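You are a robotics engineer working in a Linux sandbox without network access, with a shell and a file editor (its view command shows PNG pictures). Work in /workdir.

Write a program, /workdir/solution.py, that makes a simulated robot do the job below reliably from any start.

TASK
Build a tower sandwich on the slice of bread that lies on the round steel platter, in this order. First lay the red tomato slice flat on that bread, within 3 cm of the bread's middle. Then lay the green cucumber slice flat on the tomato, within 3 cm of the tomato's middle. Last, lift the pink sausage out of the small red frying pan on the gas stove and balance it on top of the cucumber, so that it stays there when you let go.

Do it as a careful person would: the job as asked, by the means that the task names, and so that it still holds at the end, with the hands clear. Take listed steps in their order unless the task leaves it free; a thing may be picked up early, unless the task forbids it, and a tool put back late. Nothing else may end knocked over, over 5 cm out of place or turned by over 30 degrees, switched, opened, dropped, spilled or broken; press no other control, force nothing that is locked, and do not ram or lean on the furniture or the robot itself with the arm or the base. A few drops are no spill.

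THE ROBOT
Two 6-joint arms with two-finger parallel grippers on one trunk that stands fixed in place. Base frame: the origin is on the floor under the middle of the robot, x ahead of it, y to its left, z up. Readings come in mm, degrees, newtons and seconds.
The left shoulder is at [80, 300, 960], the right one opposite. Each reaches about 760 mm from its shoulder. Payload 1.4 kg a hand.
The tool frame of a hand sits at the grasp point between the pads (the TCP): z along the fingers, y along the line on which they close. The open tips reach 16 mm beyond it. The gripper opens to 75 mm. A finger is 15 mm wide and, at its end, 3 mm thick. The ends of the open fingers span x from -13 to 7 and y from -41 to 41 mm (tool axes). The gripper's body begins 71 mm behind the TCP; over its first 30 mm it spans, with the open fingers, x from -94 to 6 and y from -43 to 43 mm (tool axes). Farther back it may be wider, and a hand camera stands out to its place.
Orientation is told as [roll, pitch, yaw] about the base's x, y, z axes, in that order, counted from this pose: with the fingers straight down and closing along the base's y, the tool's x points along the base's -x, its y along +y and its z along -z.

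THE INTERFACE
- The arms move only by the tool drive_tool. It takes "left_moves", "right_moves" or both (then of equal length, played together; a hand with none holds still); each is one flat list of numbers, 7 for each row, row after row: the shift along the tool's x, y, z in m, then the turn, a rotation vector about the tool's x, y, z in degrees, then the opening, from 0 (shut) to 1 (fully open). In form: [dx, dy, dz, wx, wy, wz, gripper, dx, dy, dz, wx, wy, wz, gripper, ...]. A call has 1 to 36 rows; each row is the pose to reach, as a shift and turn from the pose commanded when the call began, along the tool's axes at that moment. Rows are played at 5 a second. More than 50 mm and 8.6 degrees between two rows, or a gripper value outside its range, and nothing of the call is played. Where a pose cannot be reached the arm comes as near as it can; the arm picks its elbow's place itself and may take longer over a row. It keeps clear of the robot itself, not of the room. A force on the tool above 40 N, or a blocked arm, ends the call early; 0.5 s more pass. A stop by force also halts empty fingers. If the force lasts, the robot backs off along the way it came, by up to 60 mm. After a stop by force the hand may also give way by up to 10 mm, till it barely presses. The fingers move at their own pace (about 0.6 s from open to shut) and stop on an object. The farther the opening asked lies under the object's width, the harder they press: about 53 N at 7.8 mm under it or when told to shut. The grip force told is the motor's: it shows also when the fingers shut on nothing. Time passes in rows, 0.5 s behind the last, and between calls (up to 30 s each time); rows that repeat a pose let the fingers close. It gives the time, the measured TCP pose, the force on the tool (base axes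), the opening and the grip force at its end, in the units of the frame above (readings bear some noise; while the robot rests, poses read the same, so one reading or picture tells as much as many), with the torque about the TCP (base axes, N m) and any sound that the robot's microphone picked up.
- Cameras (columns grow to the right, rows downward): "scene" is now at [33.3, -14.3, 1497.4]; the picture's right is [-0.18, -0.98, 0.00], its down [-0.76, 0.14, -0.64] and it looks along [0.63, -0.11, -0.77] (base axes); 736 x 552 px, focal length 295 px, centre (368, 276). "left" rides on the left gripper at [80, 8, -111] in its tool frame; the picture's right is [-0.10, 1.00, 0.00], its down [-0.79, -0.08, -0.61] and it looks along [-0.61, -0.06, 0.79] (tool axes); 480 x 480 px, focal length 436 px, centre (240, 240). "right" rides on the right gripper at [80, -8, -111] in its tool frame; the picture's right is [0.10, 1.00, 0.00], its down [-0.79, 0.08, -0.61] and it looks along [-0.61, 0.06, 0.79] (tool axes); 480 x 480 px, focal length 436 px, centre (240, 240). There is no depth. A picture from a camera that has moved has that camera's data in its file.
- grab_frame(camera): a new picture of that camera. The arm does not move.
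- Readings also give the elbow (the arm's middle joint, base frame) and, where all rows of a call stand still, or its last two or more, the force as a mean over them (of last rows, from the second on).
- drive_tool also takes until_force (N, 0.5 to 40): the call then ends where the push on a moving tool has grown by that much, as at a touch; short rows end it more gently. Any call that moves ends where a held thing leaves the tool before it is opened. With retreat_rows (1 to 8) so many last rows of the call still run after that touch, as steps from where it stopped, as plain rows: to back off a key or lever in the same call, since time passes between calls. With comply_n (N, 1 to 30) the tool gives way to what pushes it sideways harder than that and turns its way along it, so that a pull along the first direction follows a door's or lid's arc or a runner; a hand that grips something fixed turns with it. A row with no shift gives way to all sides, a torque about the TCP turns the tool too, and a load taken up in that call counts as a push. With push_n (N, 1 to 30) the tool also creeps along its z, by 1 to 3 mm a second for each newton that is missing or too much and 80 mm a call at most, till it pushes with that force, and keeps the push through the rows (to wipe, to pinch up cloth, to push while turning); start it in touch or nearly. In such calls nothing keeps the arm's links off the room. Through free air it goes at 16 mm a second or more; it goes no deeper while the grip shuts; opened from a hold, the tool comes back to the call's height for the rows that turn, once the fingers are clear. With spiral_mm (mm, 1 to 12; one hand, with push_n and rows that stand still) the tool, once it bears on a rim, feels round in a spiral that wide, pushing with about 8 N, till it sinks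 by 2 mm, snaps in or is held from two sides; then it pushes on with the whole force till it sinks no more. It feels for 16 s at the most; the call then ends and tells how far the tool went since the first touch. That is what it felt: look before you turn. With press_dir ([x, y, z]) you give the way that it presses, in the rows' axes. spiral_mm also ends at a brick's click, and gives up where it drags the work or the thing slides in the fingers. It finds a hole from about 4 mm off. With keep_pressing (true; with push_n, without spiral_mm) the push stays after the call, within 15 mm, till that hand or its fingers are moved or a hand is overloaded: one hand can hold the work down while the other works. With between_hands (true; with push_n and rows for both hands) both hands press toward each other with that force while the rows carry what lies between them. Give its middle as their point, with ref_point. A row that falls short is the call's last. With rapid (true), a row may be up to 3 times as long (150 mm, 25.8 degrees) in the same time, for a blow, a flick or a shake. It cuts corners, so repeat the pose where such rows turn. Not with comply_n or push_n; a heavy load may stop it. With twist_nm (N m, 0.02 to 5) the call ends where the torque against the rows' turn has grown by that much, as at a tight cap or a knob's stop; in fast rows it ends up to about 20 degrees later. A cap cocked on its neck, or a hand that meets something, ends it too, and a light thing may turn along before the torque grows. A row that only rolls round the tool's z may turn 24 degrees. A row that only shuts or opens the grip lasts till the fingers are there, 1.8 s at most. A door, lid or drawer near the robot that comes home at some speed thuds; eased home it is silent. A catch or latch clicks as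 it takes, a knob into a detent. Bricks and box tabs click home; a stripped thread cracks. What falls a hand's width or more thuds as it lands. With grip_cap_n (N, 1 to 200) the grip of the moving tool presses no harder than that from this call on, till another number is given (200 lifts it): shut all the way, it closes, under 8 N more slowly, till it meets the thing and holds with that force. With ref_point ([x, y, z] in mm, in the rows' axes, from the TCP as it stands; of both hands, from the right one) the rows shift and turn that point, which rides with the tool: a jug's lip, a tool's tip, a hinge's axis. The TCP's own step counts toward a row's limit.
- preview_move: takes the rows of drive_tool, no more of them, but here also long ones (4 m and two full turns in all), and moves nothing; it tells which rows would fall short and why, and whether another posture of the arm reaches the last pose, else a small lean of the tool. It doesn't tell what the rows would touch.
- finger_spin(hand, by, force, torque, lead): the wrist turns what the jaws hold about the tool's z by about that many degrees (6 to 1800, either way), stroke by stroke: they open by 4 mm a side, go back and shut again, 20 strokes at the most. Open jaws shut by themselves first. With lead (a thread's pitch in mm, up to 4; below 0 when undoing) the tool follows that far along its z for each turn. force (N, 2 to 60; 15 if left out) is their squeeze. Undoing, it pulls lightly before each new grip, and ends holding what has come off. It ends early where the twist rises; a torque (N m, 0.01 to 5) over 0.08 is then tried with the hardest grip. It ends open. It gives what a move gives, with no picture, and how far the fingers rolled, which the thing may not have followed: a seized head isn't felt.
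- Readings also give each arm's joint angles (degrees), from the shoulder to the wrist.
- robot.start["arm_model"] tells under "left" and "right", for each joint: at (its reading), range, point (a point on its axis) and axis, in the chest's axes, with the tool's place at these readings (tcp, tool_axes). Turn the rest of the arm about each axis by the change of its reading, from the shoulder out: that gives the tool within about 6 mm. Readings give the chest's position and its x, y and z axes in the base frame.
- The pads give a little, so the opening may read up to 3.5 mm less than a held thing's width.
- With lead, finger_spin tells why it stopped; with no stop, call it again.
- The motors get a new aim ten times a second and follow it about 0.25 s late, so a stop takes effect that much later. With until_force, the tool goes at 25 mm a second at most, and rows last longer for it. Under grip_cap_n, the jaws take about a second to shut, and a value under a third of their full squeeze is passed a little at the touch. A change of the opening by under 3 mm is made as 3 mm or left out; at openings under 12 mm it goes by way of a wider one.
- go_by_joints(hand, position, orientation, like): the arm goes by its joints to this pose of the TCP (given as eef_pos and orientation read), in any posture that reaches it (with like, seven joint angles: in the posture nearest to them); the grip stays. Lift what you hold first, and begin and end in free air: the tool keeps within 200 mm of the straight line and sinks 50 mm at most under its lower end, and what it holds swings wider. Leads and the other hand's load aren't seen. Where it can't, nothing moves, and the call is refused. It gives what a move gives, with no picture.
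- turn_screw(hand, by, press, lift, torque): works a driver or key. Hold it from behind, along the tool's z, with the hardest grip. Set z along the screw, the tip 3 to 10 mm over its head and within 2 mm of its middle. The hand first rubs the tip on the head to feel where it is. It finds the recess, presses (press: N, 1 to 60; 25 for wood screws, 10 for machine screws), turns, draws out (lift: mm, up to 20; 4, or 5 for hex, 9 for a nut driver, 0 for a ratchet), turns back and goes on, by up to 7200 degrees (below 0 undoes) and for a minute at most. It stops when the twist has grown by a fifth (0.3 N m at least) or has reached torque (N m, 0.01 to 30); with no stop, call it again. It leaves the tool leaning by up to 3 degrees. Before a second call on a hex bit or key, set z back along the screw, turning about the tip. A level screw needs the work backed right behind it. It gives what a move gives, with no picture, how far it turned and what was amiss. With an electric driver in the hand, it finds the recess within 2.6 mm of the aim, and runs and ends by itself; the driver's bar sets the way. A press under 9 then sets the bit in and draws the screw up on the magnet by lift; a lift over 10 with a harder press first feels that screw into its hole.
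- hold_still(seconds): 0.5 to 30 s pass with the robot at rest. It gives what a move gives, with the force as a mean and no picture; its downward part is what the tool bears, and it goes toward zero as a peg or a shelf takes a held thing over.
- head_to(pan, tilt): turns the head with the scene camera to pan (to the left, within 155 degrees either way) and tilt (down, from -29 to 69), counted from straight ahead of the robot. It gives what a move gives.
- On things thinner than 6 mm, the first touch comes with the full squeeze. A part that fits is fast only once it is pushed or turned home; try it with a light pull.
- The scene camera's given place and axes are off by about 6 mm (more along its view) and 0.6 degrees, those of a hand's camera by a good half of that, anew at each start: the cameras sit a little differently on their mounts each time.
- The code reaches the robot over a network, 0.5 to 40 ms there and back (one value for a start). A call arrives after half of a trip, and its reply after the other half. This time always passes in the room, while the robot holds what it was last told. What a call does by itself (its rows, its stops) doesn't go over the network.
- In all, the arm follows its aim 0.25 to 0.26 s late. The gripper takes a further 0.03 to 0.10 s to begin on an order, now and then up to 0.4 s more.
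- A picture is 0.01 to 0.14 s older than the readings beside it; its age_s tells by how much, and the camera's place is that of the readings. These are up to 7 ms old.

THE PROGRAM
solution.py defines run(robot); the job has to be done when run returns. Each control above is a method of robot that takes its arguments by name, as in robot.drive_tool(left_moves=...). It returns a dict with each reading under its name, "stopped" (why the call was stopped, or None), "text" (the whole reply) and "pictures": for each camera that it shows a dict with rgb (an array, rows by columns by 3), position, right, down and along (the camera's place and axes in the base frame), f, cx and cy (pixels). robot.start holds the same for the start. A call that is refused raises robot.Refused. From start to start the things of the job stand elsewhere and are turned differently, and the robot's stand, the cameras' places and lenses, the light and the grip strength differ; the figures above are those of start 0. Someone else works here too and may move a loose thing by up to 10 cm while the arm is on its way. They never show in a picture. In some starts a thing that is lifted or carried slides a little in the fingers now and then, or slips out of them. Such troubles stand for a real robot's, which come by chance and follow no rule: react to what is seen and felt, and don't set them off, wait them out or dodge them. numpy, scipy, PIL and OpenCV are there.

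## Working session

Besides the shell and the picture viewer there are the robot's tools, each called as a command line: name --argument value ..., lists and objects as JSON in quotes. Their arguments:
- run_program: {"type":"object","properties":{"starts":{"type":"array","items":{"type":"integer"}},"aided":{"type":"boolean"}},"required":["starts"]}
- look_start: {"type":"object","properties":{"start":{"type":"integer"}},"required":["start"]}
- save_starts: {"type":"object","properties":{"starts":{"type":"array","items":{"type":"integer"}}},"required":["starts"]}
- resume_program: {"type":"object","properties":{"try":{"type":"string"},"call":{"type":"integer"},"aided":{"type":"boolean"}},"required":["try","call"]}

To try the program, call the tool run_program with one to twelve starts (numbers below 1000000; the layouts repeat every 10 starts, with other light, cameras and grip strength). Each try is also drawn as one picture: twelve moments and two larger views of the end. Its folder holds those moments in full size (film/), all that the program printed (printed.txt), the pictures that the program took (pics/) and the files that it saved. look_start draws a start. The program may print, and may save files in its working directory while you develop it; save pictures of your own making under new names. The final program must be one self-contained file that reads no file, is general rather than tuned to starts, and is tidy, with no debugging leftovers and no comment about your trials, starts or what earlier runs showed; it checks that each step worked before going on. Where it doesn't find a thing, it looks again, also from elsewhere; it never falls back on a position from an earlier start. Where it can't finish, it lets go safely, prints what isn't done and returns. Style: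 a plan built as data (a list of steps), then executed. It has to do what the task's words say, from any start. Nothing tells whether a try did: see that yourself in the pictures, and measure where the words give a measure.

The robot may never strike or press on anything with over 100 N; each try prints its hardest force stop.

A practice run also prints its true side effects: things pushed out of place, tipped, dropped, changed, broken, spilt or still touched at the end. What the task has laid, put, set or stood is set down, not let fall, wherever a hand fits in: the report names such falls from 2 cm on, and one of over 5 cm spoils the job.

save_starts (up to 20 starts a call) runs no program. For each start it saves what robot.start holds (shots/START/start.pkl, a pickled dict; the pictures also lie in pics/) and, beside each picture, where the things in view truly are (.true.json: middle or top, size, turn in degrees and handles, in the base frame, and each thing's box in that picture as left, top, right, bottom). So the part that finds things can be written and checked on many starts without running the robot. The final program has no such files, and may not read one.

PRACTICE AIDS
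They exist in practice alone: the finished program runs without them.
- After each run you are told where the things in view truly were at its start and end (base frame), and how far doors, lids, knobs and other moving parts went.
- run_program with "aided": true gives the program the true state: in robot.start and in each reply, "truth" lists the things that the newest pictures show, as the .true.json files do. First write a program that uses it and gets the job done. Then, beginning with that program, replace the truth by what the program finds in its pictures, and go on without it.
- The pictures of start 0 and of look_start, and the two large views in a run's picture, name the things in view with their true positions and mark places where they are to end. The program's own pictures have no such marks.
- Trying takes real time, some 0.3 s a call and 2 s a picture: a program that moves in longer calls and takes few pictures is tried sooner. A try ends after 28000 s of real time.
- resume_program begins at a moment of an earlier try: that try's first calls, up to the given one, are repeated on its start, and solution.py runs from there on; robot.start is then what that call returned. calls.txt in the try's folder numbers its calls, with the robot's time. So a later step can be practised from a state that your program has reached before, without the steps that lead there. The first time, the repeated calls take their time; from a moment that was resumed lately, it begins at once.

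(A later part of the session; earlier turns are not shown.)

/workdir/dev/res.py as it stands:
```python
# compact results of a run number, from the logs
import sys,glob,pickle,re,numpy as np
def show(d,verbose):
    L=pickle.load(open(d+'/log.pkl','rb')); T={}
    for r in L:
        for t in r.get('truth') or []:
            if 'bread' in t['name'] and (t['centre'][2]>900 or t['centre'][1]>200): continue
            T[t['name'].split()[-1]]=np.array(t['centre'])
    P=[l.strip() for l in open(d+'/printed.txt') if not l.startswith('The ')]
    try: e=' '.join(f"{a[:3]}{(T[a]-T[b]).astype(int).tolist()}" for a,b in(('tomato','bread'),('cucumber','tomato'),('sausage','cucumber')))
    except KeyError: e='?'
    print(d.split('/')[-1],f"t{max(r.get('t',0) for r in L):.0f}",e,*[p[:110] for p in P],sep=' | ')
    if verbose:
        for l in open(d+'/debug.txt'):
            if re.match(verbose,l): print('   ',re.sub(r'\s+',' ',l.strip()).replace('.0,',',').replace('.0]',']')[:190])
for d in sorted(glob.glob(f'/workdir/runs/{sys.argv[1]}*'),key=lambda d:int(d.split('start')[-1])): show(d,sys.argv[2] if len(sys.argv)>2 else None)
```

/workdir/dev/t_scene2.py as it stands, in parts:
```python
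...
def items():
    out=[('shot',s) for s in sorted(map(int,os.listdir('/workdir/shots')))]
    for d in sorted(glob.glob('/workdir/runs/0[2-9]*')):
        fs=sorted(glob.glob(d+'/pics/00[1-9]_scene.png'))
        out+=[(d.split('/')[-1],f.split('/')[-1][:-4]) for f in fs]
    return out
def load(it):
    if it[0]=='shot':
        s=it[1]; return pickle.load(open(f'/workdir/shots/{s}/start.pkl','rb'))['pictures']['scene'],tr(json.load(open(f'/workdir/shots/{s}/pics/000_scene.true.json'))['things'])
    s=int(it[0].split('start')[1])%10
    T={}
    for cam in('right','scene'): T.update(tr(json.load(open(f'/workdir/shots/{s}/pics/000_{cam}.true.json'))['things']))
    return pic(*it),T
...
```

```bash
cd /workdir/dev; cat p2_vision.py; cat harness.py; cat build.sh
```

```text
# ---------------------------------------------------------------- seeing

SLANT, FRINGE = 3.0, 0.4
PALE_LEVELS, CRUST_SATURATION = (0.45, 0.65, 0.8, 0.93), 0.35


@dataclass
class Sighting:
    """Where a thing was seen.

    `match` is the share of its outline that fits, `merit` also counts the colour inside and round
    it, and `spread` is the covariance of its middle as the camera sees it.
    """
    kind: Kind
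    middle: np.ndarray
    yaw: float = 0.0
    match: float = 1.0
    spread: np.ndarray = None
    merit: float = 1.0

    @property
    def top(self):
        return self.middle[2] + self.kind.height / 2

    @property
    def foot(self):
        return self.middle[2] - self.kind.height / 2


def blobs_of(mask, area, zone):
    """The mask's patches of roughly this area; those that lie in `zone` are also offered as one."""
    count, labels, stats, _ = cv2.connectedComponentsWithStats(mask)
    blobs = [labels == k for k in range(1, count) if 0.04 < stats[k, cv2.CC_STAT_AREA] / area < 12]
    parts = [blob for blob in blobs if (blob & zone).sum() > 0.5 * blob.sum()]
    return blobs + [np.any(parts, axis=0)] * (len(parts) > 1)


class View:
    """A white-balanced picture with its camera. `hidden` marks pixels that may hide a thing."""
    DIRECTIONS = heading(np.arange(0, 360, 10))[:, :2].T

    def __init__(self, picture):
        self.origin = np.array(picture["position"], float)
        self.axes = np.array([picture["right"], picture["down"], picture["along"]], float)
        self.focal = picture["f"]
        self.centre = np.array([picture["cx"], picture["cy"]]) - 0.5
        rgb = cv2.GaussianBlur(picture["rgb"].astype(np.float32), (0, 0), 0.7)
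        self.grey = rgb.mean(axis=2)
        self.washed_out = rgb.min(axis=2) > 232
        hsv = cv2.cvtColor(rgb / self.colour_cast(rgb) / 255, cv2.COLOR_RGB2HSV)
        self.hue, self.saturation, self.value = wrap(hsv[..., 0]), hsv[..., 1], hsv[..., 2]
        self.hidden = np.ones(self.grey.shape, np.uint8)
        self.hidden[1:-1, 1:-1] = 0

    @staticmethod
    def colour_cast(rgb):
        """The colour that the many grey surfaces have in this picture."""
        pixels = rgb[::3, ::3].reshape(-1, 3)
        pixels = pixels[(pixels.min(axis=1) > 45) & (pixels.max(axis=1) < 245)]
        tints = pixels / pixels.mean(axis=1, keepdims=True)
        cast = np.ones(3, np.float32)
        for tolerance in (0.13, 0.08, 0.05):
            near = np.abs(tints - cast).max(axis=1) < tolerance
            if near.sum() > 50:
                cast = np.median(tints[near], axis=0)
        return cast

    def project(self, points):
        local = (points - self.origin) @ self.axes.T
        return self.centre + self.focal * local[..., :2] / np.maximum(local[..., 2:], 1.0)

    def ray(self, pixel):
        return np.append((pixel - self.centre) / self.focal, 1.0) @ self.axes

    def at_height(self, seen, height):
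        """The sighting, slid along its line of sight to this height."""
        ray = seen.middle - self.origin
        return replace(seen, middle=self.origin + ray * (height - self.origin[2]) / ray[2])

    def scale_at(self, place):
        """Pixels per mm at this place."""
        return self.focal / np.linalg.norm(place - self.origin)

    def sample(self, image, points):
        u, v = np.moveaxis(np.rint(self.project(points)).astype(int), -1, 0)
        return image[np.clip(v, 0, image.shape[0] - 1), np.clip(u, 0, image.shape[1] - 1)]

    def shadow_of(self, points):
        """Mask of the pixels that the convex hull of these points covers."""
        mask = np.zeros_like(self.hidden)
        corners = np.clip(np.rint(self.project(points)), -5000, 5000).astype(np.int32)
        return cv2.fillConvexPoly(mask, cv2.convexHull(corners), 1)

    def coloured(self, kind, scale, dimmest=0.0):
        """Mask of the kind's colour, rid of fringes; `scale` is in pixels per mm."""
        mask = ((self.hue > kind.hue[0]) & (self.hue < kind.hue[1]) & ~self.washed_out
                & (self.saturation * np.minimum(2 * self.value, 1) > kind.saturation))
        fringe = np.clip(1.2 * scale, 1, 3)
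        if kind.pale:
            glare = (self.grey > 225) & (dimmest > PALE_LEVELS[0])
            mask = (mask | glare) & (self.value > dimmest) & (self.saturation < CRUST_SATURATION)
            mask, fringe = cv2.blur(np.float32(mask), (2 * int(2 * scale) + 1,) * 2) > 0.45, 5 * scale
        brush = cv2.getStructuringElement(cv2.MORPH_ELLIPSE, (2 * int(fringe) + 1,) * 2)
        return cv2.morphologyEx(mask.astype(np.uint8), cv2.MORPH_OPEN, brush)

    def shows_traces_of(self, expected):
        """Whether some of the colour of a mostly hidden thing shows where it should lie."""
        zone = self.shadow_of(expected.middle + 1.3 * expected.kind.surface()) > 0
        return (self.coloured(expected.kind, self.scale_at(expected.middle)) & zone).sum() > 0.02 * zone.sum()

    def find(self, kind, guess, slack, within, cover=(), least=0.5):
        """Things of this kind at most `within` from `guess`, the best match first.

        `slack` tells how sure the guess is, sideways and in height. Kinds in `cover` may hide
        a part of the thing. At least the share `least` of its outline has to match.
        """
        scale = self.scale_at(guess)
        masks = [self.coloured(kind, scale, level) for level in (PALE_LEVELS if kind.pale else [0])]
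        hidden = self.hidden.copy()
        for other in cover:
            hidden |= self.coloured(other, scale) & (1 - masks[0])
        hidden = cv2.dilate(hidden, np.ones((2 * int(1.5 * scale) + 3,) * 2, np.uint8))
        area = kind.width * kind.half_length * scale ** 2
        zone = self.shadow_of(guess + kind.surface() * 1.5) > 0
        coloured = np.any(masks, axis=0)
        found = [self.fit(kind, blob, coloured, hidden, guess, slack)
                 for mask in masks for blob in blobs_of(mask, area, zone)]
        found = [seen for seen in found
                 if seen and seen.match >= least and apart(seen.middle, guess) <= within]
        return sorted(found, key=lambda seen: -seen.merit)

    def fit(self, kind, blob, coloured, hidden, guess, slack):
        """Places the kind's shape so that it reaches as far as the blob in every direction.

        Besides place and yaw, a small slant of the thing and a fringe round the blob are fitted.
        """
        pixels = np.argwhere(blob)[:, ::-1]
        extent = pixels @ self.DIRECTIONS
        outermost = pixels[extent.argmax(axis=0)]
        visible = hidden[outermost[:, 1], outermost[:, 0]] == 0
        if visible.mean() < 0.3:
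            return None
        reach = extent.max(axis=0)[visible] + 0.3
        size = np.ptp(extent, axis=0).max()
        noise = 0.45 + 0.008 * size
        surface = kind.surface()
        expected = np.array([*guess, 0, 0, 0, 0])
        leeway = np.array([slack[0] / 3, slack[0] / 3, slack[1] / 3, np.inf, SLANT, SLANT, FRINGE])

        def turn(state):
            return Rotation.from_euler("zxy", state[3:6], degrees=True)

        def shape(state, growth=1.0):
            return state[:3] + turn(state).apply(surface * growth)

        def misfit(state):
            outline = (self.project(shape(state)) @ self.DIRECTIONS[:, visible]).max(axis=0)
            return (outline + state[6] - reach) / noise

        def residuals(state):
            gaps = misfit(state)
            return np.append(np.sign(gaps) * np.sqrt(np.log1p(gaps ** 2)), (state - expected) / leeway)

        ray = self.ray((pixels.min(axis=0) + pixels.max(axis=0)) / 2)
        depths = [2 * kind.half_length * self.focal / size, (guess - self.origin) @ self.axes[2]]
        if ray[2] * (guess[2] - self.origin[2]) > 0:
            depths.append((guess[2] - self.origin[2]) / ray[2])
        yaws = np.arange(0, 180, 15) if kind.core[0] else [0]
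        starts = [np.array([*self.origin + depth * ray, yaw, 0, 0, 0]) for depth in depths for yaw in yaws]
        start = min(starts, key=lambda state: np.sum(residuals(state) ** 2))
        state = start + least_squares(lambda change: residuals(start + change), 0 * start, max_nfev=40).x
        inside = self.shadow_of(shape(state)) > hidden
        around = (self.shadow_of(shape(state, 1.3)) > hidden) & ~inside
        if not (inside.any() and around.any()) or (blob | self.washed_out)[inside].mean() < 0.35:
            return None
        match = np.sum(np.abs(misfit(state)) < 2.2) / max(visible.sum(), 0.65 * len(visible))
        merit = match * (coloured[inside].mean() - coloured[around].mean())
        doubt = (0.03 + 4 / size) * (state[:3] - self.origin)
        spread = np.outer(doubt, doubt) + np.eye(3) * (0.025 * kind.half_length / max(match, 0.1) ** 2) ** 2
        return Sighting(kind, state[:3], state[3], match, spread, merit)

    def find_held(self, expected, within):
        """Finds a thing in the hand, whose distance and yaw are known; dark fingers may hide parts of it.

        Its shape, dipped by several angles, is slid across the picture by up to `within`.
        """
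        kind, scale = expected.kind, self.scale_at(expected.middle)
        evidence = np.where(self.coloured(kind, scale), 1.0, -1.0 * (self.value > 0.36) * ~self.washed_out)
        centre, reach = self.project(expected.middle), int(within * scale)
        best_score, shift = 0.2, None
        for dip in range(-8, 17, 4):
            turn = Rotation.from_euler("yz", [dip, expected.yaw], degrees=True)
            shape = self.shadow_of(expected.middle + turn.apply(kind.surface()))
            if not shape.any():
                continue
            zone = cv2.dilate(shape, np.ones((2 * int(3 * scale) + 1,) * 2, np.uint8))
            left, top, width, height = cv2.boundingRect(zone)
            pattern = (1.5 * shape - 0.5 * zone)[top:top + height, left:left + width]
            window = np.pad(evidence, reach)[top:top + height + 2 * reach, left:left + width + 2 * reach]
            scores = cv2.matchTemplate(np.float32(window), np.float32(pattern), cv2.TM_CCORR) / np.abs(pattern).sum()
            _, score, _, corner = cv2.minMaxLoc(cv2.GaussianBlur(scores, (0, 0), scale))
            if score > best_score:
                best_score, shift = score, np.array(corner) - reach
        if shift is None:
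            return None
        ray = self.ray(centre + shift)
        middle = self.origin + ray / np.linalg.norm(ray) * self.focal / scale
        return replace(expected, middle=middle, match=best_score, spread=np.eye(3) * 1.5 ** 2)

    def find_rim(self, near, height, radius, within):
        """Middle and contrast of the level circle with the clearest edge all the way round."""
        steps = np.arange(-within, within + 1, 4.0)
        middles = np.array([[near[0] + x, near[1] + y, height] for x in steps for y in steps
                            if np.hypot(x, y) <= within])
        around = heading(np.arange(0, 360, 6))
        rings = np.array([self.sample(self.grey, middles[:, None] + (radius + offset) * around)
                          for offset in (-5, -2.5, 0, 2.5, 5)])
        contrast = np.quantile(np.ptp(rings, axis=0) / rings.max(axis=0).clip(20), 0.2, axis=1)
        return middles[contrast.argmax()], contrast.max()

    def find_handle(self, pan):
        """Yaw of the red handle that leaves this pan, and the share of it that is red."""
        yaws = np.arange(0, 360, 1.0)
        along = np.linspace(PAN_RADIUS + 30, HANDLE_END - 10, 14)[:, None]
        points = [pan[0], pan[1], HANDLE_HEIGHT] + along * heading(yaws)[:, None]
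        red = (self.hue > -20) & (self.hue < 5) & (self.saturation > 0.45)
        share = self.sample(red, points).mean(axis=1)
        best = share >= 0.9 * share.max()
        return bearing(heading(yaws[best]).mean(axis=0)), share.max()


class Gauge:
    """Joins what the cameras tell of the hand position at which the load rests on its base.

    Each reading compares the two things within one picture, so that the errors of that camera's
    own place drop out. A camera's newest reading replaces its last.
    """

    def __init__(self, guess):
        self.readings = {"guess": (guess, np.diag([20.0, 20.0, 10.0]) ** 2)}

    def note(self, camera, hand, held, base):
        way = base.middle - held.middle + UP * (base.kind.height + held.kind.height) / 2
        spread = held.spread + base.spread + np.eye(3) * (0.05 * (held.middle[2] - base.middle[2])) ** 2
        self.readings[camera] = hand[:3] + way, spread

    def position(self):
        places, spreads = map(np.array, zip(*self.readings.values()))
        weights = np.linalg.inv(spreads)
        return np.linalg.solve(weights.sum(axis=0), np.einsum("nij,nj->i", weights, places))



# ======== development harness
import pickle, traceback
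np.set_printoptions(suppress=True, precision=1, linewidth=200)
_run = run
import collections
LOG = []; TRUTH = collections.defaultdict(lambda: np.full(3, np.nan)); DBG = open('debug.txt', 'w')
def dbg(*a): print(*a, file=DBG, flush=True)
NAMES = {'slice of tomato': TOMATO, 'slice of cucumber': CUCUMBER, 'sausage': SAUSAGE, 'slice of bread': BREAD}
class Spy:
    def __init__(s, r): s.r = r; s.start = r.start; s.Refused = r.Refused; s.n = 0
    def __getattr__(s, name):
        def call(**kw):
            out = getattr(s.r, name)(**kw); s.n += 1
            for t in out.get('truth') or []:
                if t['name'] in NAMES and not ('bread' in t['name'] and (t['centre'][2] > 900 or t['centre'][1] > 200)):
                    TRUTH[NAMES[t['name']]] = np.array(t['centre'])
            LOG.append(dict(out, call=name, n=s.n))
            if name == 'grab_frame': dbg(f'#{s.n} pic', kw['camera'])
            if name == 'drive_tool':
                s.last = out
                if out['stopped'] or 'reach' in out['text'] or 'short' in out['text'] or 'other arm' in out['text'] or 'sound' in out['text']: dbg(f'#{s.n} !!', out['stopped'], [l for l in out['text'].split('\n') if 'reach' in l or 'short' in l or 'other arm' in l or 'sound' in l])
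            return out
        return call
def _wrap(cls, name, show):
    f = getattr(cls, name)
    def g(self, *a, **k):
        try: out = f(self, *a, **k)
        except Trouble as e: dbg(name, 'TROUBLE', e); raise
        show(self, out, *a, **k); return out
    setattr(cls, name, g)
def _seen(s): return None if s is None else f'{s.middle} y{s.yaw:.0f} m{s.match:.2f} err{s.middle - TRUTH[s.kind] if s.kind in TRUTH else ""}'
_wrap(Arm, 'drive', lambda s, o, *a, **k: s.side == 'right' and dbg(f'  #{s.robot.n} t{s.robot.last["t"]:.0f} at', s.pose, 'lag', (s.pose - s.aim)[:3], 'w', s.width, 'F', s.robot.last['right_ft_force'], s.robot.last['right_gripper_force']))
_wrap(Kitchen, 'recognise', lambda s, o, v, kind, *a: dbg('recognise', kind.name, _seen(o)))
_wrap(Cook, 'sight', lambda s, o, v, kind, *a: dbg('sight', kind.name, _seen(o)))
_wrap(Planner, 'grip', lambda s, o, *a, **k: dbg('GRIP', o))
_wrap(Planner, 'viewpoint', lambda s, o, *a: dbg('VIEW', o))
_wrap(Planner, 'path', lambda s, o, *a: dbg('PATH', len(o), 'zmax', max(p[2] for p in o).round()))
def _gauge(s, o, cam, hand, held, base):
    B = np.array([heading(hand[3]), heading(hand[3] + 90), UP]); rest = {TOMATO: 10.5, CUCUMBER: 7, SAUSAGE: 13.5}[held.kind]
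    true = hand[:3] + TRUTH[base.kind] + UP * rest - TRUTH[held.kind]
    dbg('GAUGE', held.kind.name[:3], cam, f'gap{hand[2] - true[2]:.0f} m{held.match:.1f}/{base.match:.1f}', 'this', B @ (s.readings[cam][0] - true), 'all', B @ (s.position() - true))
_wrap(Gauge, 'note', _gauge)
_wrap(Arm, 'pinch', lambda s, o, k: dbg('PINCH', k.name[:3], o, s.width, s.squeeze, 'moved', TRUTH[k] - LASTDOWN.get(k, 0)))
LASTDOWN = {}; GA = []
def _ga(cam):
    def f(s, o, gauge, *a):
        GA.append(dict(cam=cam, n=s.robot.n, load=(s.load.kind.name, s.load.grip, s.load.middle), pose=s.arm.pose, width=s.arm.width, left=s.left_arm.pose, things={k.name: v.middle.copy() for k, v in s.things.items()}, truth={k.name: v for k, v in TRUTH.items()}, gauge=id(gauge), guess=gauge.readings['guess'][0]))
        pickle.dump(GA, open('ga.pkl', 'wb'))
    return f
_wrap(Cook, 'gauge_from_side', _ga('side')); _wrap(Cook, 'gauge_from_above', _ga('above'))
_wrap(Kitchen, 'note', lambda s, o, v, seen: s.in_pan(seen.middle) and dbg('PAN', s.pan - seen.middle))
def _down(s, o, p, *a, **k):
    LASTDOWN.update(TRUTH)
    dbg('DOWN', s.pose, 'off', (s.pose - p)[:3], f'press {o*1:.1f} tip {lowest_tip(s.pose, s.width):.1f}', {k.name[:3]: v.tolist() for k, v in TRUTH.items() if apart(v, s.pose) < 70})
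_wrap(Arm, 'descend', _down)
_wrap(Cook, 'inspect', lambda s, o, st, *a: dbg('INSPECT', st.thing.name, o, {k.name[:3]: v.tolist() for k, v in TRUTH.items() if apart(v, TRUTH.get(BREAD, v)) < 130}))
_offset = offset
def offset(view, upper, lower):
    o = _offset(view, upper, lower); dbg('OFFSET', upper.kind.name[:3], f'{np.hypot(*o[:2]):.0f} true {apart(TRUTH[upper.kind], TRUTH[lower.kind]):.0f} dz {TRUTH[upper.kind][2] - TRUTH[lower.kind][2]:.0f} m {upper.match:.1f} {lower.match:.1f}'); return o
def run(robot):
    spy = Spy(robot)
    try: _run(spy)
    except Exception: traceback.print_exc(); dbg(traceback.format_exc())
    pickle.dump([robot.start] + LOG, open('log.pkl', 'wb'))
#!/bin/sh
cd /workdir/dev
cat p1_things.py p2_vision.py p3_arm.py p4_kitchen.py p5_cook.py > ../solution.py
[ "$1" = final ] || cat harness.py >> ../solution.py
python3 -c "import ast;ast.parse(open('../solution.py').read())"; wc -l ../solution.py
```

```bash
cd /workdir/dev; python res.py 039; ls ../runs | tail -15; cat ../runs/039_start411/printed.txt
```

```text
039_start407 | t229 | tom[0, -2, 10] cuc[-8, -5, 7] sau[-3, 2, 14]
039_start410 | t210 | tom[1, 0, 10] cuc[-1, -1, 7] sau[0, -4, 13]
039_start411 | t568 | tom[1, 2, 10] cuc[0, 1, 7] sau[-4, 2, 13] | Trouble with the sausage: the sausage is not in its place on the cucumber slice. | Trouble with the sausage: the sausage slipped out of the hand. | Trouble with the sausage: the sausage slipped out of the hand. | Trouble with the sausage: the sausage slipped out of the hand. | Trouble with the sausage: the sausage slipped out of the hand.
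039_start412 | t220 | tom[1, 2, 10] cuc[0, 2, 7] sau[2, -2, 13]
039_start413 | t218 | tom[-1, 0, 10] cuc[0, 1, 7] sau[-4, 4, 14]
039_start416 | t218 | tom[0, 1, 10] cuc[-6, -2, 7] sau[-1, 6, 14]
039_start417 | t219 | tom[0, -1, 10] cuc[0, -2, 7] sau[-6, 5, 14]
039_start418 | t222 | tom[-1, 0, 10] cuc[7, 14, 7] sau[-8, -5, 13]
039_start419 | t227 | tom[-1, 1, 10] cuc[-2, 1, 7] sau[-5, 4, 14]
039_start424 | t230 | tom[0, 0, 10] cuc[-11, 1, 7] sau[3, 1, 14]
039_start425 | t273 | tom[1, 2, 10] cuc[5, 4, 7] sau[-2, -4, 13] | Trouble with the tomato slice: stopped in row 5 (right hand): the held thing left the tool.
039_start428 | t223 | tom[0, -1, 10] cuc[0, 0, 7] sau[-4, 1, 14]
036_start407
037_start407
038_start407
039_start407
039_start410
039_start411
039_start412
039_start413
039_start416
039_start417
039_start418
039_start419
039_start424
039_start425
039_start428
The tomato slice lies on the bread.
The cucumber slice lies on the tomato slice.
Trouble with the sausage: the sausage is not in its place on the cucumber slice.
Trouble with the sausage: the sausage slipped out of the hand.
Trouble with the sausage: the sausage slipped out of the hand.
Trouble with the sausage: the sausage slipped out of the hand.
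Trouble with the sausage: the sausage slipped out of the hand.
The sausage lies on the cucumber slice.
```

```bash
cd /workdir/dev; grep -n -E "GAUGE sau|DOWN|PINCH|INSPECT|GRIP|TROUBLE|!!|OFFSET sau" ../runs/039_start411/debug.txt | sed -n '12,200p' | cut -c1-260
```

```text
126:drive TROUBLE stopped in row 3 (right hand): the held thing left the tool
128:PINCH cuc True 39.0 6.1 moved [-7.  3.  0.]
156:DOWN [470.5 -27.  871.5  33.4  15.6   0.9] off [0.1 0.3 0.6] press 0.0 tip 853.9 {'tom': [470.0, -25.0, 835.0], 'bre': [469.0, -27.0, 824.0], 'cuc': [471.0, -25.0, 857.0]}
168:DOWN [469.3 -26.5 859.8  33.5  15.8   1. ] off [-0.4  0.3 -1.5] press 0.0 tip 842.1 {'tom': [470.0, -25.0, 835.0], 'bre': [469.0, -27.0, 824.0], 'cuc': [470.0, -24.0, 846.0]}
182:INSPECT cucumber slice True {'tom': [470.0, -25.0, 835.0], 'bre': [469.0, -27.0, 824.0], 'cuc': [470.0, -24.0, 842.0]}
196:GRIP [ 732.5 -347.2  906.4  -37.    57.     8. ]
203:GRIP [ 732.4 -349.1  907.4  -38.2   57.     8. ]
217:DOWN [ 735.2 -350.4  907.5  -38.5   58.4    8.9] off [ 2.8 -1.3  0.1] press 1.0 tip 889.4 {'sau': [738.0, -348.0, 903.0]}
223:PINCH sau True 14.6 3.1 moved [-6. -7.  1.]
228:GAUGE sau side gap32 m0.5/0.8 this [ 12.3 -19.   -8.7] all [ 3.9 -5.1 -1.2]
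230:GAUGE sau above gap32 m0.7/0.9 this [ 6.5  1.6 -3.6] all [ 1.3  0.  -0.7]
241:DOWN [469.8 -25.1 875.2  -8.5  58.1   9.1] off [ 0.1 -0.6  0.6] press 0.0 tip 859.6 {'tom': [470.0, -25.0, 835.0], 'bre': [469.0, -27.0, 824.0], 'cuc': [470.0, -24.0, 842.0], 'sau': [470.0, -24.0, 871.0]}
243:GAUGE sau side gap16 m0.6/0.8 this [ 10.8 -17.2  -8.5] all [ 0.1  0.6 -0.2]
245:GAUGE sau above gap16 m0.7/1.0 this [ 6.2  3.1 -1.8] all [-0.1  2.   0.3]
246:#160 !! None ['right hand out of reach, approached as far as the arm can: row 1 (row 1: the arm would meet the other arm; short by 4.0 mm and 1.0 degrees)']
248:#161 !! None ['right hand out of reach, approached as far as the arm can: row 1 (row 1: the arm would meet the other arm; short by 4.0 mm and 0.0 degrees)']
250:#162 !! None ['right hand out of reach, approached as far as the arm can: row 1 (row 1: the arm would meet the other arm; short by 4.0 mm and 0.0 degrees)']
252:#163 !! None ['right hand out of reach, approached as far as the arm can: row 1 (row 1: the arm would meet the other arm; short by 4.0 mm and 0.0 degrees)']
254:#164 !! None ['right hand out of reach, approached as far as the arm can: row 1 (row 1: the arm would meet the other arm; short by 4.0 mm and 0.0 degrees)']
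256:#165 !! None ['right hand out of reach, approached as far as the arm can: row 1 (row 1: the arm would meet the other arm; short by 4.0 mm and 0.0 degrees)']
258:#166 !! None ['right hand out of reach, approached as far as the arm can: row 1 (row 1: the arm would meet the other arm; short by 4.0 mm and 0.0 degrees)']
260:#167 !! None ['right hand out of reach, approached as far as the arm can: row 1 (row 1: the arm would meet the other arm; short by 4.0 mm and 0.0 degrees)']
262:#168 !! None ['right hand out of reach, approached as far as the arm can: row 1 (row 1: the arm would meet the other arm; short by 4.0 mm and 0.0 degrees)']
264:#169 !! None ['right hand out of reach, approached as far as the arm can: row 1 (row 1: the arm would meet the other arm; short by 4.0 mm and 0.0 degrees)']
266:#170 !! None ['right hand out of reach, approached as far as the arm can: row 1 (row 1: the arm would meet the other arm; short by 4.0 mm and 0.0 degrees)']
268:#171 !! None ['right hand out of reach, approached as far as the arm can: row 1 (row 1: the arm would meet the other arm; short by 4.0 mm and 0.0 degrees)']
270:#172 !! None ['right hand out of reach, approached as far as the arm can: row 1 (row 1: the arm would meet the other arm; short by 4.0 mm and 0.0 degrees)']
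272:#173 !! None ['right hand out of reach, approached as far as the arm can: row 1 (row 1: the arm would meet the other arm; short by 4.0 mm and 0.0 degrees)']
274:#174 !! None ['right hand out of reach, approached as far as the arm can: row 1 (row 1: the arm would meet the other arm; short by 4.0 mm and 0.0 degrees)']
276:#175 !! None ['right hand out of reach, approached as far as the arm can: row 1 (row 1: the arm would meet the other arm; short by 5.0 mm and 0.0 degrees)']
278:#176 !! None ['right hand out of reach, approached as far as the arm can: row 1 (row 1: the arm would meet the other arm; short by 4.0 mm and 0.0 degrees)']
280:#177 !! None ['right hand out of reach, approached as far as the arm can: row 1 (row 1: the arm would meet the other arm; short by 4.0 mm and 0.0 degrees)']
282:#178 !! None ['right hand out of reach, approached as far as the arm can: row 1 (row 1: the arm would meet the other arm; short by 4.0 mm and 0.0 degrees)']
284:#179 !! None ['right hand out of reach, approached as far as the arm can: row 1 (row 1: the arm would meet the other arm; short by 5.0 mm and 0.0 degrees)']
286:#180 !! None ['right hand out of reach, approached as far as the arm can: row 1 (row 1: the arm would meet the other arm; short by 4.0 mm and 0.0 degrees)']
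288:#181 !! None ['right hand out of reach, approached as far as the arm can: row 1 (row 1: the arm would meet the other arm; short by 4.0 mm and 0.0 degrees)']
290:#182 !! None ['right hand out of reach, approached as far as the arm can: row 1 (row 1: the arm would meet the other arm; short by 4.0 mm and 0.0 degrees)']
292:#183 !! None ['right hand out of reach, approached as far as the arm can: row 1 (row 1: the arm would meet the other arm; short by 5.0 mm and 0.0 degrees)']
294:#184 !! None ['right hand out of reach, approached as far as the arm can: row 1 (row 1: the arm would meet the other arm; short by 4.0 mm and 0.0 degrees)']
296:#185 !! None ['right hand out of reach, approached as far as the arm can: row 1 (row 1: the arm would meet the other arm; short by 4.0 mm and 0.0 degrees)']
298:#186 !! None ['right hand out of reach, approached as far as the arm can: row 1 (row 1: the arm would meet the other arm; short by 5.0 mm and 0.0 degrees)']
300:#187 !! None ['right hand out of reach, approached as far as the arm can: row 1 (row 1: the arm would meet the other arm; short by 5.0 mm and 0.0 degrees)']
302:#188 !! None ['right hand out of reach, approached as far as the arm can: row 1 (row 1: the arm would meet the other arm; short by 4.0 mm and 0.0 degrees)']
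304:#189 !! None ['right hand out of reach, approached as far as the arm can: row 1 (row 1: the arm would meet the other arm; short by 5.0 mm and 0.0 degrees)']
306:DOWN [469.3 -25.6 873.5  -8.5  58.    8.9] off [ 0.8 -6.   8. ] press 0.0 tip 857.9 {'tom': [470.0, -25.0, 835.0], 'bre': [469.0, -27.0, 824.0], 'cuc': [470.0, -24.0, 842.0], 'sau': [470.0, -24.0, 869.0]}
321:OFFSET sau 83 true 67 dz -14 m 1.0 1.0
322:INSPECT sausage False {'tom': [470.0, -25.0, 835.0], 'bre': [469.0, -27.0, 824.0], 'cuc': [470.0, -24.0, 842.0], 'sau': [463.0, -91.0, 828.0]}
337:GRIP [ 465.6 -100.6  841.3   -4.9    0.    16. ]
342:GRIP [469.6 -96.7 837.5  -4.9   0.   16. ]
349:DOWN [ 471.3 -100.1  855.1   -5.3    0.7   16.7] off [ 1.7 -3.4 17.6] press 1.0 tip 832.4 {'sau': [463.0, -91.0, 828.0]}
360:PINCH sau True 12.5 0.9 moved [ 0. -1.  0.]
384:GRIP [ 461.9 -101.   838.4   -9.1    0.    16. ]
389:GRIP [464.5 -97.5 837.5 -10.    0.   16. ]
396:DOWN [ 466.1 -101.2  855.1  -10.5    0.8   17. ] off [ 1.6 -3.7 17.6] press 1.0 tip 832.3 {'sau': [458.0, -92.0, 828.0]}
409:PINCH sau True 13.0 0.9 moved [0. 0. 0.]
433:GRIP [458.7 -99.9 837.7 -10.7   0.   16. ]
438:GRIP [461.6 -97.1 836.9 -11.5   0.   16. ]
445:DOWN [ 463.7 -100.3  854.8  -11.9    1.4   17.4] off [ 2.1 -3.2 17.9] press 1.0 tip 831.8 {'sau': [455.0, -92.0, 828.0]}
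456:PINCH sau True 12.3 1.2 moved [-1.  0.  0.]
480:GRIP [456.1 -99.7 837.3 -12.3   0.   16. ]
485:GRIP [458.1 -96.8 837.7 -12.7   0.   16. ]
493:DOWN [459.6 -99.2 854.4 -13.5   1.2  17.6] off [ 1.5 -2.4 16.7] press 1.0 tip 831.4 {'sau': [451.0, -91.0, 828.0]}
501:PINCH sau True 15.7 0.9 moved [-1. -1.  0.]
525:GRIP [453.9 -97.3 835.3 -13.    0.   16. ]
530:GRIP [454.7 -95.4 835.7 -14.5   0.   16. ]
537:DOWN [456.  -98.7 854.1 -15.    0.6  17.3] off [ 1.3 -3.3 18.4] press 1.0 tip 831.2 {'sau': [447.0, -90.0, 828.0]}
548:PINCH sau True 11.0 1.2 moved [ 0. -1.  0.]
554:GAUGE sau side gap20 m0.6/0.9 this [ 14.6 -21.7 -11.8] all [  9.6 -13.6  -8.1]
556:GAUGE sau above gap20 m0.4/1.0 this [  4.5   6.9 -17. ] all [-0.3  1.3 -1.9]
563:DOWN [473.1 -28.8 890.1  -8.8  -0.9  16.2] off [-0.1 -0.1 -0.5] press 0.0 tip 872.5 {'tom': [470.0, -24.0, 835.0], 'bre': [469.0, -26.0, 824.0], 'cuc': [470.0, -23.0, 842.0], 'sau': [469.0, -22.0, 868.0]}
565:GAUGE sau side gap13 m0.6/0.9 this [ 12.8 -23.  -11.4] all [-1.9  0.3 -0.8]
567:GAUGE sau above gap13 m0.4/0.7 this [  6.8   7.3 -23.3] all [-1.8  0.4 -1.1]
570:DOWN [469.7 -26.2 881.4  -9.   -1.2  16.1] off [-1.2 -0.5 -0.6] press 0.0 tip 863.8 {'tom': [470.0, -24.0, 835.0], 'bre': [469.0, -26.0, 824.0], 'cuc': [470.0, -23.0, 842.0], 'sau': [466.0, -19.0, 859.0]}
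585:OFFSET sau 3 true 4 dz 13 m 1.0 0.6
586:INSPECT sausage True {'tom': [470.0, -24.0, 834.0], 'bre': [469.0, -26.0, 824.0], 'cuc': [470.0, -23.0, 841.0], 'sau': [466.0, -21.0, 854.0]}
```

```bash
cd /workdir/dev; cat tr2.py; cat roll3.py; cat shifts.py; python roll3.py 039; python shifts.py 039
```

```text
import sys,pickle,numpy as np
L=pickle.load(open(f'/workdir/runs/{sys.argv[1]}/log.pkl','rb'))
for r in L[1:]:
    if any(int(a.split('-')[0])<=r['n']<=int(a.split('-')[-1]) for a in sys.argv[2:]):
        T=' '.join(f"{t['name'].split()[-1][:3]}{[int(x) for x in t['centre']]}"+''.join(f" {k}{t[k]}" for k in('tilt',) if t.get(k)) for t in r.get('truth') or [] if t['name'].split()[-1] in('tomato','cucumber','sausage','bread') and t['centre'][2]<990 and t['centre'][1]<200)
        print(r['n'],r['call'][:5],r.get('t'),r.get('right_eef_pos'),r.get('right_width'),r.get('right_gripper_force'),T.replace(', ',','))
import sys,pickle,glob,numpy as np
from scipy.spatial.transform import Rotation
np.set_printoptions(suppress=True,precision=0,linewidth=200,floatmode='fixed')
rows=[]
for d in sorted(sum([glob.glob(f'/workdir/runs/{p}*/log.pkl') for p in sys.argv[1:]],[])):
    L=pickle.load(open(d,'rb')); T={}; S=[]
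    for r in L:
        for t in r.get('truth') or []:
            n=t['name'].split()[-1]
            if n in('sausage','cucumber','tomato') or (n=='bread' and t['centre'][2]<900 and t['centre'][1]<200): T[n[:3]]=t
        if 'right_eef_pos' in r and len(T)==4: S.append((r,dict(T)))
    c=lambda T,k:np.array(T[k]['centre']); g=None
    for i in range(1,len(S)-6):
        (a,Ta),(b,Tb)=S[i-1],S[i]
        if a['right_width']>30 and np.linalg.norm(c(Ta,'sau')[:2]-a['right_eef_pos'][:2])<30 and c(Ta,'sau')[2]>895 and abs(a['right_eef_pos'][2]-c(Ta,'sau')[2])<40: g=S[i-1]
        if a['right_width']<21 and a['right_gripper_force']>0.7 and b['right_width']>22.5 and np.linalg.norm((c(Ta,'sau')-c(Ta,'cuc'))[:2])<12:
            y,l,p=Rotation.from_euler('xyz',a['right_orientation'],degrees=True).as_euler('ZXY',degrees=True); B=Rotation.from_euler('z',y,degrees=True).as_matrix()
            rel=lambda T,k='cuc':(c(T,'sau')-c(T,k))@B
            yg=Rotation.from_euler('xyz',g[0]['right_orientation'],degrees=True).as_euler('ZXY',degrees=True)
            rows.append((round(rel(S[i+4][1])[1]-rel(Ta)[1]),d.split('/')[-2].replace('_start',':'),f'yaw{y:.0f} tilt{-p:.0f} lean{l:.0f} gyaw{yg[0]:.0f} glean{yg[1]:.0f} w{a["right_width"]:.0f} F{a["right_gripper_force"]:.1f} cuc',rel(Ta),'tom',rel(Ta,'tom')[:2],'bre',rel(Ta,'bre')[:2],'dy',np.array([rel(S[j][1])[1]-rel(Ta)[1] for j in range(i,i+6)]),'dt',np.array([S[j][0]['t']-a['t'] for j in range(i,i+6)])))
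            break
for r in sorted(rows,key=lambda r:r[0]): print(*r)
# movements of layers that lie on the platter and are not in the hand
import sys,glob,pickle,numpy as np
from scipy.spatial.transform import Rotation
for d in sorted(sum([glob.glob(f'/workdir/runs/{p}*') for p in sys.argv[1:]],[])):
    try: L=pickle.load(open(d+'/log.pkl','rb'))
    except: continue
    T={}; last=None
    for r in L[1:]:
        if r['call']!='drive_tool': continue
        N={t['name'].split()[-1][:3]:np.array(t['centre']) for t in r.get('truth') or [] if t['name'].split()[-1] in('bread','tomato','cucumber','sausage') and t['centre'][2]<960 and t['centre'][1]<140}
        y,l,p=Rotation.from_euler('xyz',r['right_orientation'],degrees=True).as_euler('ZXY',degrees=True); B=Rotation.from_euler('z',y,degrees=True).as_matrix()
        o=[]
        for k,rest,w in(('bre',826,(0,0)),('tom',836,(44,66)),('cuc',843,(35,47))):
            if k in T and k in N and T[k][2]<=rest and T[k][2]>820 and not(w[0]<last['right_width']<w[1] and (k=='tom')==('cuc' not in T or T['cuc'][2]<822)) and np.hypot(*(N[k]-T[k])[:2])>3.5: o.append(f'{k}{((N[k]-T[k])@B).round().astype(int).tolist()}')
        if o: print(d.split('/')[-1].replace('_start',':'),r['n'],f"w{last['right_width']:.0f}>{r['right_width']:.0f} tilt{-p:.0f}",*o,'sau-cuc',((T['sau']-T['cuc'])@B).round().astype(int).tolist() if np.hypot(*(T['sau']-T['cuc'])[:2])<40 else '', 'dz%.0f'%(r['right_eef_pos'][2]-last['right_eef_pos'][2]))
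        T.update(N); last=r
-67 039:411 yaw-9 tilt58 lean9 gyaw-39 glean9 w14 F1.6 cuc [ 0.  0. 27.] tom [-0.  1.] bre [1. 3.] dy [ -3.  -8. -12. -13. -67. -67.] dt [ 2.  7.  9. 10. 14. 16.]
-6 039:410 yaw33 tilt58 lean8 gyaw-37 glean9 w15 F2.1 cuc [-2.  2. 15.] tom [-3.  2.] bre [-3.  2.] dy [ 0. -2. -4. -6. -6. -6.] dt [ 2.  7.  9. 10. 14. 18.]
-6 039:412 yaw42 tilt30 lean8 gyaw-36 glean8 w14 F2.4 cuc [ 1.  4. 22.] tom [2. 5.] bre [4. 6.] dy [-2. -4. -5. -6. -6. -6.] dt [ 2.  7.  9. 10. 13. 16.]
-5 039:425 yaw35 tilt62 lean8 gyaw-32 glean9 w15 F1.4 cuc [-1.  3. 19.] tom [-0.  3.] bre [1. 4.] dy [-3. -3. -5. -5. -5. -5.] dt [ 2.  7.  9. 10. 15. 19.]
-1 039:407 yaw44 tilt46 lean8 gyaw-42 glean8 w14 F1.7 cuc [-4.  5. 19.] tom [-6.  6.] bre [-7.  4.] dy [-1. -1. -1. -1. -1. -1.] dt [ 2.  6.  9. 10. 12. 16.]
0 039:413 yaw43 tilt34 lean8 gyaw-43 glean7 w15 F1.0 cuc [-0.  6. 22.] tom [0. 6.] bre [-0.  7.] dy [0. 0. 0. 0. 0. 0.] dt [ 2.  7.  9. 10. 13. 16.]
0 039:418 yaw54 tilt30 lean-0 gyaw-31 glean-0 w15 F1.1 cuc [ 1.  3. 20.] tom [2. 5.] bre [1. 6.] dy [0. 0. 0. 0. 0. 0.] dt [ 2.  7.  9. 10. 12. 16.]
0 039:424 yaw9 tilt57 lean8 gyaw-34 glean8 w15 F1.4 cuc [-3.  0. 17.] tom [-5.  2.] bre [-5.  2.] dy [0. 0. 0. 0. 0. 0.] dt [ 2.  7.  9. 10. 14. 19.]
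1 039:416 yaw43 tilt55 lean-0 gyaw-39 glean1 w14 F1.8 cuc [-2.  4. 19.] tom [-2.  6.] bre [-1.  8.] dy [1. 1. 1. 1. 1. 1.] dt [ 2.  7.  9. 10. 13. 17.]
1 039:417 yaw43 tilt50 lean9 gyaw-38 glean9 w15 F1.6 cuc [-2.  7. 15.] tom [-3.  6.] bre [-4.  5.] dy [1. 1. 1. 1. 1. 1.] dt [ 2.  7.  9. 10. 13. 17.]
1 039:419 yaw44 tilt35 lean8 gyaw-41 glean8 w15 F0.8 cuc [-0.  6. 20.] tom [-1.  8.] bre [-1.  9.] dy [1. 1. 1. 1. 1. 1.] dt [ 2.  7.  9. 10. 14. 17.]
1 039:428 yaw53 tilt27 lean-0 gyaw-37 glean-0 w15 F1.4 cuc [-3.  3. 24.] tom [-1.  3.] bre [-2.  2.] dy [1. 1. 1. 1. 1. 1.] dt [ 2.  7.  9. 10. 14. 17.]
039:407 150 w14>25 tilt46 cuc[-7, 1, -1] sau-cuc [-4, 5, 19] dz-1
039:416 148 w14>24 tilt55 cuc[-6, 0, -1] sau-cuc [-2, 4, 19] dz0
039:418 147 w15>25 tilt30 cuc[15, 1, -1] sau-cuc [1, 3, 20] dz-0
039:424 146 w15>26 tilt57 cuc[-9, 1, -1] sau-cuc [-3, 0, 17] dz2
039:425 194 w15>26 tilt62 cuc[6, 1, -1] sau-cuc [-1, 3, 19] dz0
```

```bash
cd /workdir/dev; python - <<'E'
import pickle,numpy as np
L=pickle.load(open('../runs/039_start411/log.pkl','rb'))
for r in L:
    if r.get('n') in (150,159,160,161):
        print({k:v for k,v in r.items() if k not in('pictures','truth')})
E
grep -l "other arm" ../runs/*/debug.txt; ls ../runs/039_start411/film | head -20; sed -n 224,246p ../runs/039_start411/debug.txt | cut -c1-200
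```

```text
{'stopped': None, 'text': "t: 211.6\nleft_eef_pos: [413.9, 97.8, 949.6]\nleft_orientation: [-0.1, -40.8, -64.5]\nleft_ft_force: [-1.1, 0.2, -0.1]\nleft_torque: [-0.04, 0.01, -0.03]\nleft_width: 75.0\nleft_gripper_force: 0.0\nleft_joint angles: [22.6, 9.2, 0.0, 107.0, 31.1, 64.0, -34.2]\nleft_elbow: [116.9, 276.2, 1221.1]\nright_eef_pos: [469.2, -24.1, 890.4]\nright_orientation: [15.4, -56.6, -21.4]\nright_ft_force: [-4.4, -4.3, 0.2]\nright_torque: [-0.04, 0.11, 0.05]\nright_width: 14.2\nright_gripper_force: 1.4\nright_joint angles: [43.4, 25.1, 0.0, 110.7, -3.5, 128.0, 39.2]\nright_elbow: [155.8, -209.0, 1199.1]\nright joints allow a turn about the tool's z of: [80.0, 0.0]\nchest position: [0.1, 0.1, 959.9]\nchest axes: [[1.0, 0.0, 0.0], [0.0, 1.0, 0.0], [0.0, 0.0, 1.0]]\nhead pan, tilt: [-17.9, 52.1]", 't': 211.6, 'left_eef_pos': [413.9, 97.8, 949.6], 'left_orientation': [-0.1, -40.8, -64.5], 'left_ft_force': [-1.1, 0.2, -0.1], 'left_torque': [-0.04, 0.01, -0.03], 'left_width': 75.0, 'left_gripper_force': 0.0, 'left_joint angles': [22.6, 9.2, 0.0, 107.0, 31.1, 64.0, -34.2], 'left_elbow': [116.9, 276.2, 1221.1], 'right_eef_pos': [469.2, -24.1, 890.4], 'right_orientation': [15.4, -56.6, -21.4], 'right_ft_force': [-4.4, -4.3, 0.2], 'right_torque': [-0.04, 0.11, 0.05], 'right_width': 14.2, 'right_gripper_force': 1.4, 'right_joint angles': [43.4, 25.1, 0.0, 110.7, -3.5, 128.0, 39.2], 'right_elbow': [155.8, -209.0, 1199.1], "right joints allow a turn about the tool's z of": [80.0, 0.0], 'chest position': [0.1, 0.1, 959.9], 'chest axes': [[1.0, 0.0, 0.0], [0.0, 1.0, 0.0], [0.0, 0.0, 1.0]], 'head pan, tilt': [-17.9, 52.1], 'call': 'drive_tool', 'n': 150}
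{'stopped': None, 'text': 'taken', 'taken': '', 'call': 'grab_frame', 'n': 159}
{'stopped': None, 'text': "t: 217.7\nleft_eef_pos: [413.9, 97.8, 949.6]\nleft_orientation: [-0.1, -40.8, -64.5]\nleft_ft_force: [-0.5, -0.2, -1.1]\nleft_torque: [0.0, 0.0, 0.06]\nleft_width: 75.0\nleft_gripper_force: 0.1\nleft_joint angles: [22.6, 9.2, 0.0, 107.0, 31.1, 64.0, -34.2]\nleft_elbow: [116.9, 276.2, 1221.1]\nright_eef_pos: [469.8, -25.1, 875.1]\nright_orientation: [16.8, -57.0, -22.7]\nright_ft_force: [-0.3, 0.9, 0.9]\nright_torque: [-0.02, 0.07, -0.02]\nright_width: 14.2\nright_gripper_force: 2.3\nright_joint angles: [43.2, 26.7, 0.0, 113.0, -8.3, 128.0, 39.1]\nright_elbow: [160.9, -204.9, 1195.9]\nright hand out of reach, approached as far as the arm can: row 1 (row 1: the arm would meet the other arm; short by 4.0 mm and 1.0 degrees)\nright joints allow a turn about the tool's z of: [80.0, 0.0]\nchest position: [0.1, 0.1, 959.9]\nchest axes: [[1.0, 0.0, 0.0], [0.0, 1.0, 0.0], [0.0, 0.0, 1.0]]\nhead pan, tilt: [-17.9, 52.1]", 't': 217.7, 'left_eef_pos': [413.9, 97.8, 949.6], 'left_orientation': [-0.1, -40.8, -64.5], 'left_ft_force': [-0.5, -0.2, -1.1], 'left_torque': [0.0, 0.0, 0.06], 'left_width': 75.0, 'left_gripper_force': 0.1, 'left_joint angles': [22.6, 9.2, 0.0, 107.0, 31.1, 64.0, -34.2], 'left_elbow': [116.9, 276.2, 1221.1], 'right_eef_pos': [469.8, -25.1, 875.1], 'right_orientation': [16.8, -57.0, -22.7], 'right_ft_force': [-0.3, 0.9, 0.9], 'right_torque': [-0.02, 0.07, -0.02], 'right_width': 14.2, 'right_gripper_force': 2.3, 'right_joint angles': [43.2, 26.7, 0.0, 113.0, -8.3, 128.0, 39.1], 'right_elbow': [160.9, -204.9, 1195.9], 'right hand out of reach, approached as far as the arm can': 'row 1 (row 1: the arm would meet the other arm; short by 4.0 mm and 1.0 degrees)',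 "right joints allow a turn about the tool's z of": [80.0, 0.0], 'chest position': [0.1, 0.1, 959.9], 'chest axes': [[1.0, 0.0, 0.0], [0.0, 1.0, 0.0], [0.0, 0.0, 1.0]], 'head pan, tilt': [-17.9, 52.1], 'call': 'drive_tool', 'n': 160}
{'stopped': None, 'text': "t: 218.4\nleft_eef_pos: [413.9, 97.8, 949.6]\nleft_orientation: [-0.1, -40.8, -64.5]\nleft_ft_force: [0.7, 0.4, 0.5]\nleft_torque: [0.01, 0.0, -0.01]\nleft_width: 75.0\nleft_gripper_force: 0.0\nleft_joint angles: [22.6, 9.2, 0.0, 107.0, 31.1, 64.0, -34.2]\nleft_elbow: [116.9, 276.2, 1221.1]\nright_eef_pos: [469.7, -25.1, 875.1]\nright_orientation: [16.8, -57.0, -22.7]\nright_ft_force: [-0.4, 1.1, 1.5]\nright_torque: [-0.01, 0.11, 0.03]\nright_width: 14.2\nright_gripper_force: 1.7\nright_joint angles: [43.2, 26.7, 0.0, 113.0, -8.3, 128.0, 39.1]\nright_elbow: [160.9, -204.9, 1195.9]\nright hand out of reach, approached as far as the arm can: row 1 (row 1: the arm would meet the other arm; short by 4.0 mm and 0.0 degrees)\nright joints allow a turn about the tool's z of: [80.0, 0.0]\nchest position: [0.1, 0.1, 959.9]\nchest axes: [[1.0, 0.0, 0.0], [0.0, 1.0, 0.0], [0.0, 0.0, 1.0]]\nhead pan, tilt: [-17.9, 52.1]", 't': 218.4, 'left_eef_pos': [413.9, 97.8, 949.6], 'left_orientation': [-0.1, -40.8, -64.5], 'left_ft_force': [0.7, 0.4, 0.5], 'left_torque': [0.01, 0.0, -0.01], 'left_width': 75.0, 'left_gripper_force': 0.0, 'left_joint angles': [22.6, 9.2, 0.0, 107.0, 31.1, 64.0, -34.2], 'left_elbow': [116.9, 276.2, 1221.1], 'right_eef_pos': [469.7, -25.1, 875.1], 'right_orientation': [16.8, -57.0, -22.7], 'right_ft_force': [-0.4, 1.1, 1.5], 'right_torque': [-0.01, 0.11, 0.03], 'right_width': 14.2, 'right_gripper_force': 1.7, 'right_joint angles': [43.2, 26.7, 0.0, 113.0, -8.3, 128.0, 39.1], 'right_elbow': [160.9, -204.9, 1195.9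], 'right hand out of reach, approached as far as the arm can': 'row 1 (row 1: the arm would meet the other arm; short by 4.0 mm and 0.0 degrees)', "right joints allow a turn about the tool's z of": [80.0, 0.0], 'chest position': [0.1, 0.1, 959.9], 'chest axes': [[1.0, 0.0, 0.0], [0.0, 1.0, 0.0], [0.0, 0.0, 1.0]], 'head pan, tilt': [-17.9, 52.1], 'call': 'drive_tool', 'n': 161}
../runs/039_start411/debug.txt
00_0s.png
01_23s.png
02_52s.png
03_91s.png
04_132s.png
05_165s.png
06_222s.png
07_265s.png
08_359s.png
09_459s.png
10_489s.png
11_568s.png
  #145 t203 at [ 706.5 -342.1  941.3  -38.4   55.8    7.1] lag [  1.7  -0.7 -10.7] w 14.4 F [5.8, -0.3, -1.0] 2.1
PATH 24 zmax 972.0
  #146 t210 at [456.4 -32.4 892.8  -8.2  56.9   7.8] lag [-4.  -3.9 -1.2] w 14.2 F [-2.7, -2.6, -0.1] 2.2
#147 pic left
GAUGE sau side gap32 m0.5/0.8 this [ 12.3 -19.   -8.7] all [ 3.9 -5.1 -1.2]
#148 pic right
GAUGE sau above gap32 m0.7/0.9 this [ 6.5  1.6 -3.6] all [ 1.3  0.  -0.7]
#149 pic right
OFFSET cuc 1 true 1 dz 7 m 1.0 1.0
  #150 t212 at [469.2 -24.1 890.4  -8.4  57.6   8.4] lag [-4.1 -1.2 -1.4] w 14.2 F [-4.4, -4.3, 0.2] 1.4
  #151 t212 at [471.1 -22.4 890.3  -8.5  57.9   8.9] lag [-2.4  1.7  1.5] w 14.2 F [-2.4, -0.7, 1.5] 1.8
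  #152 t213 at [471.4 -23.3 889.4  -8.5  58.1   9.1] lag [-1.1  2.9  3.6] w 14.2 F [1.2, 0.7, 2.1] 2.2
  #153 t214 at [470.  -25.9 885.8  -8.6  58.1   9. ] lag [-1.4  1.9  3. ] w 14.2 F [-1.2, -0.9, 1.7] 2.0
  #154 t215 at [470.7 -25.3 884.3  -8.5  58.2   9.2] lag [-0.4  2.2  4.5] w 14.2 F [-1.2, 0.4, 2.2] 1.5
  #155 t215 at [470.2 -25.5 881.3  -8.5  58.1   9.1] lag [-0.3  1.9  4.5] w 14.2 F [0.2, 0.8, 1.9] 2.0
  #156 t216 at [469.8 -25.4 877.3  -8.6  58.1   9. ] lag [-0.4  1.5  3.5] w 14.2 F [-0.6, 1.1, 2.0] 1.9
  #157 t217 at [469.8 -25.1 875.2  -8.5  58.1   9.1] lag [-0.3  1.2  4.1] w 14.2 F [-0.7, 0.5, 1.9] 2.1
DOWN [469.8 -25.1 875.2  -8.5  58.1   9.1] off [ 0.1 -0.6  0.6] press 0.0 tip 859.6 {'tom': [470.0, -25.0, 835.0], 'bre': [469.0, -27.0, 824.0], 'cuc': [470.0, -24.0, 842.0], 'sau': [470.0, -24.0, 871
#158 pic left
GAUGE sau side gap16 m0.6/0.8 this [ 10.8 -17.2  -8.5] all [ 0.1  0.6 -0.2]
#159 pic right
GAUGE sau above gap16 m0.7/1.0 this [ 6.2  3.1 -1.8] all [-0.1  2.   0.3]
#160 !! None ['right hand out of reach, approached as far as the arm can: row 1 (row 1: the arm would meet the other arm; short by 4.0 mm and 1.0 degrees)']
```

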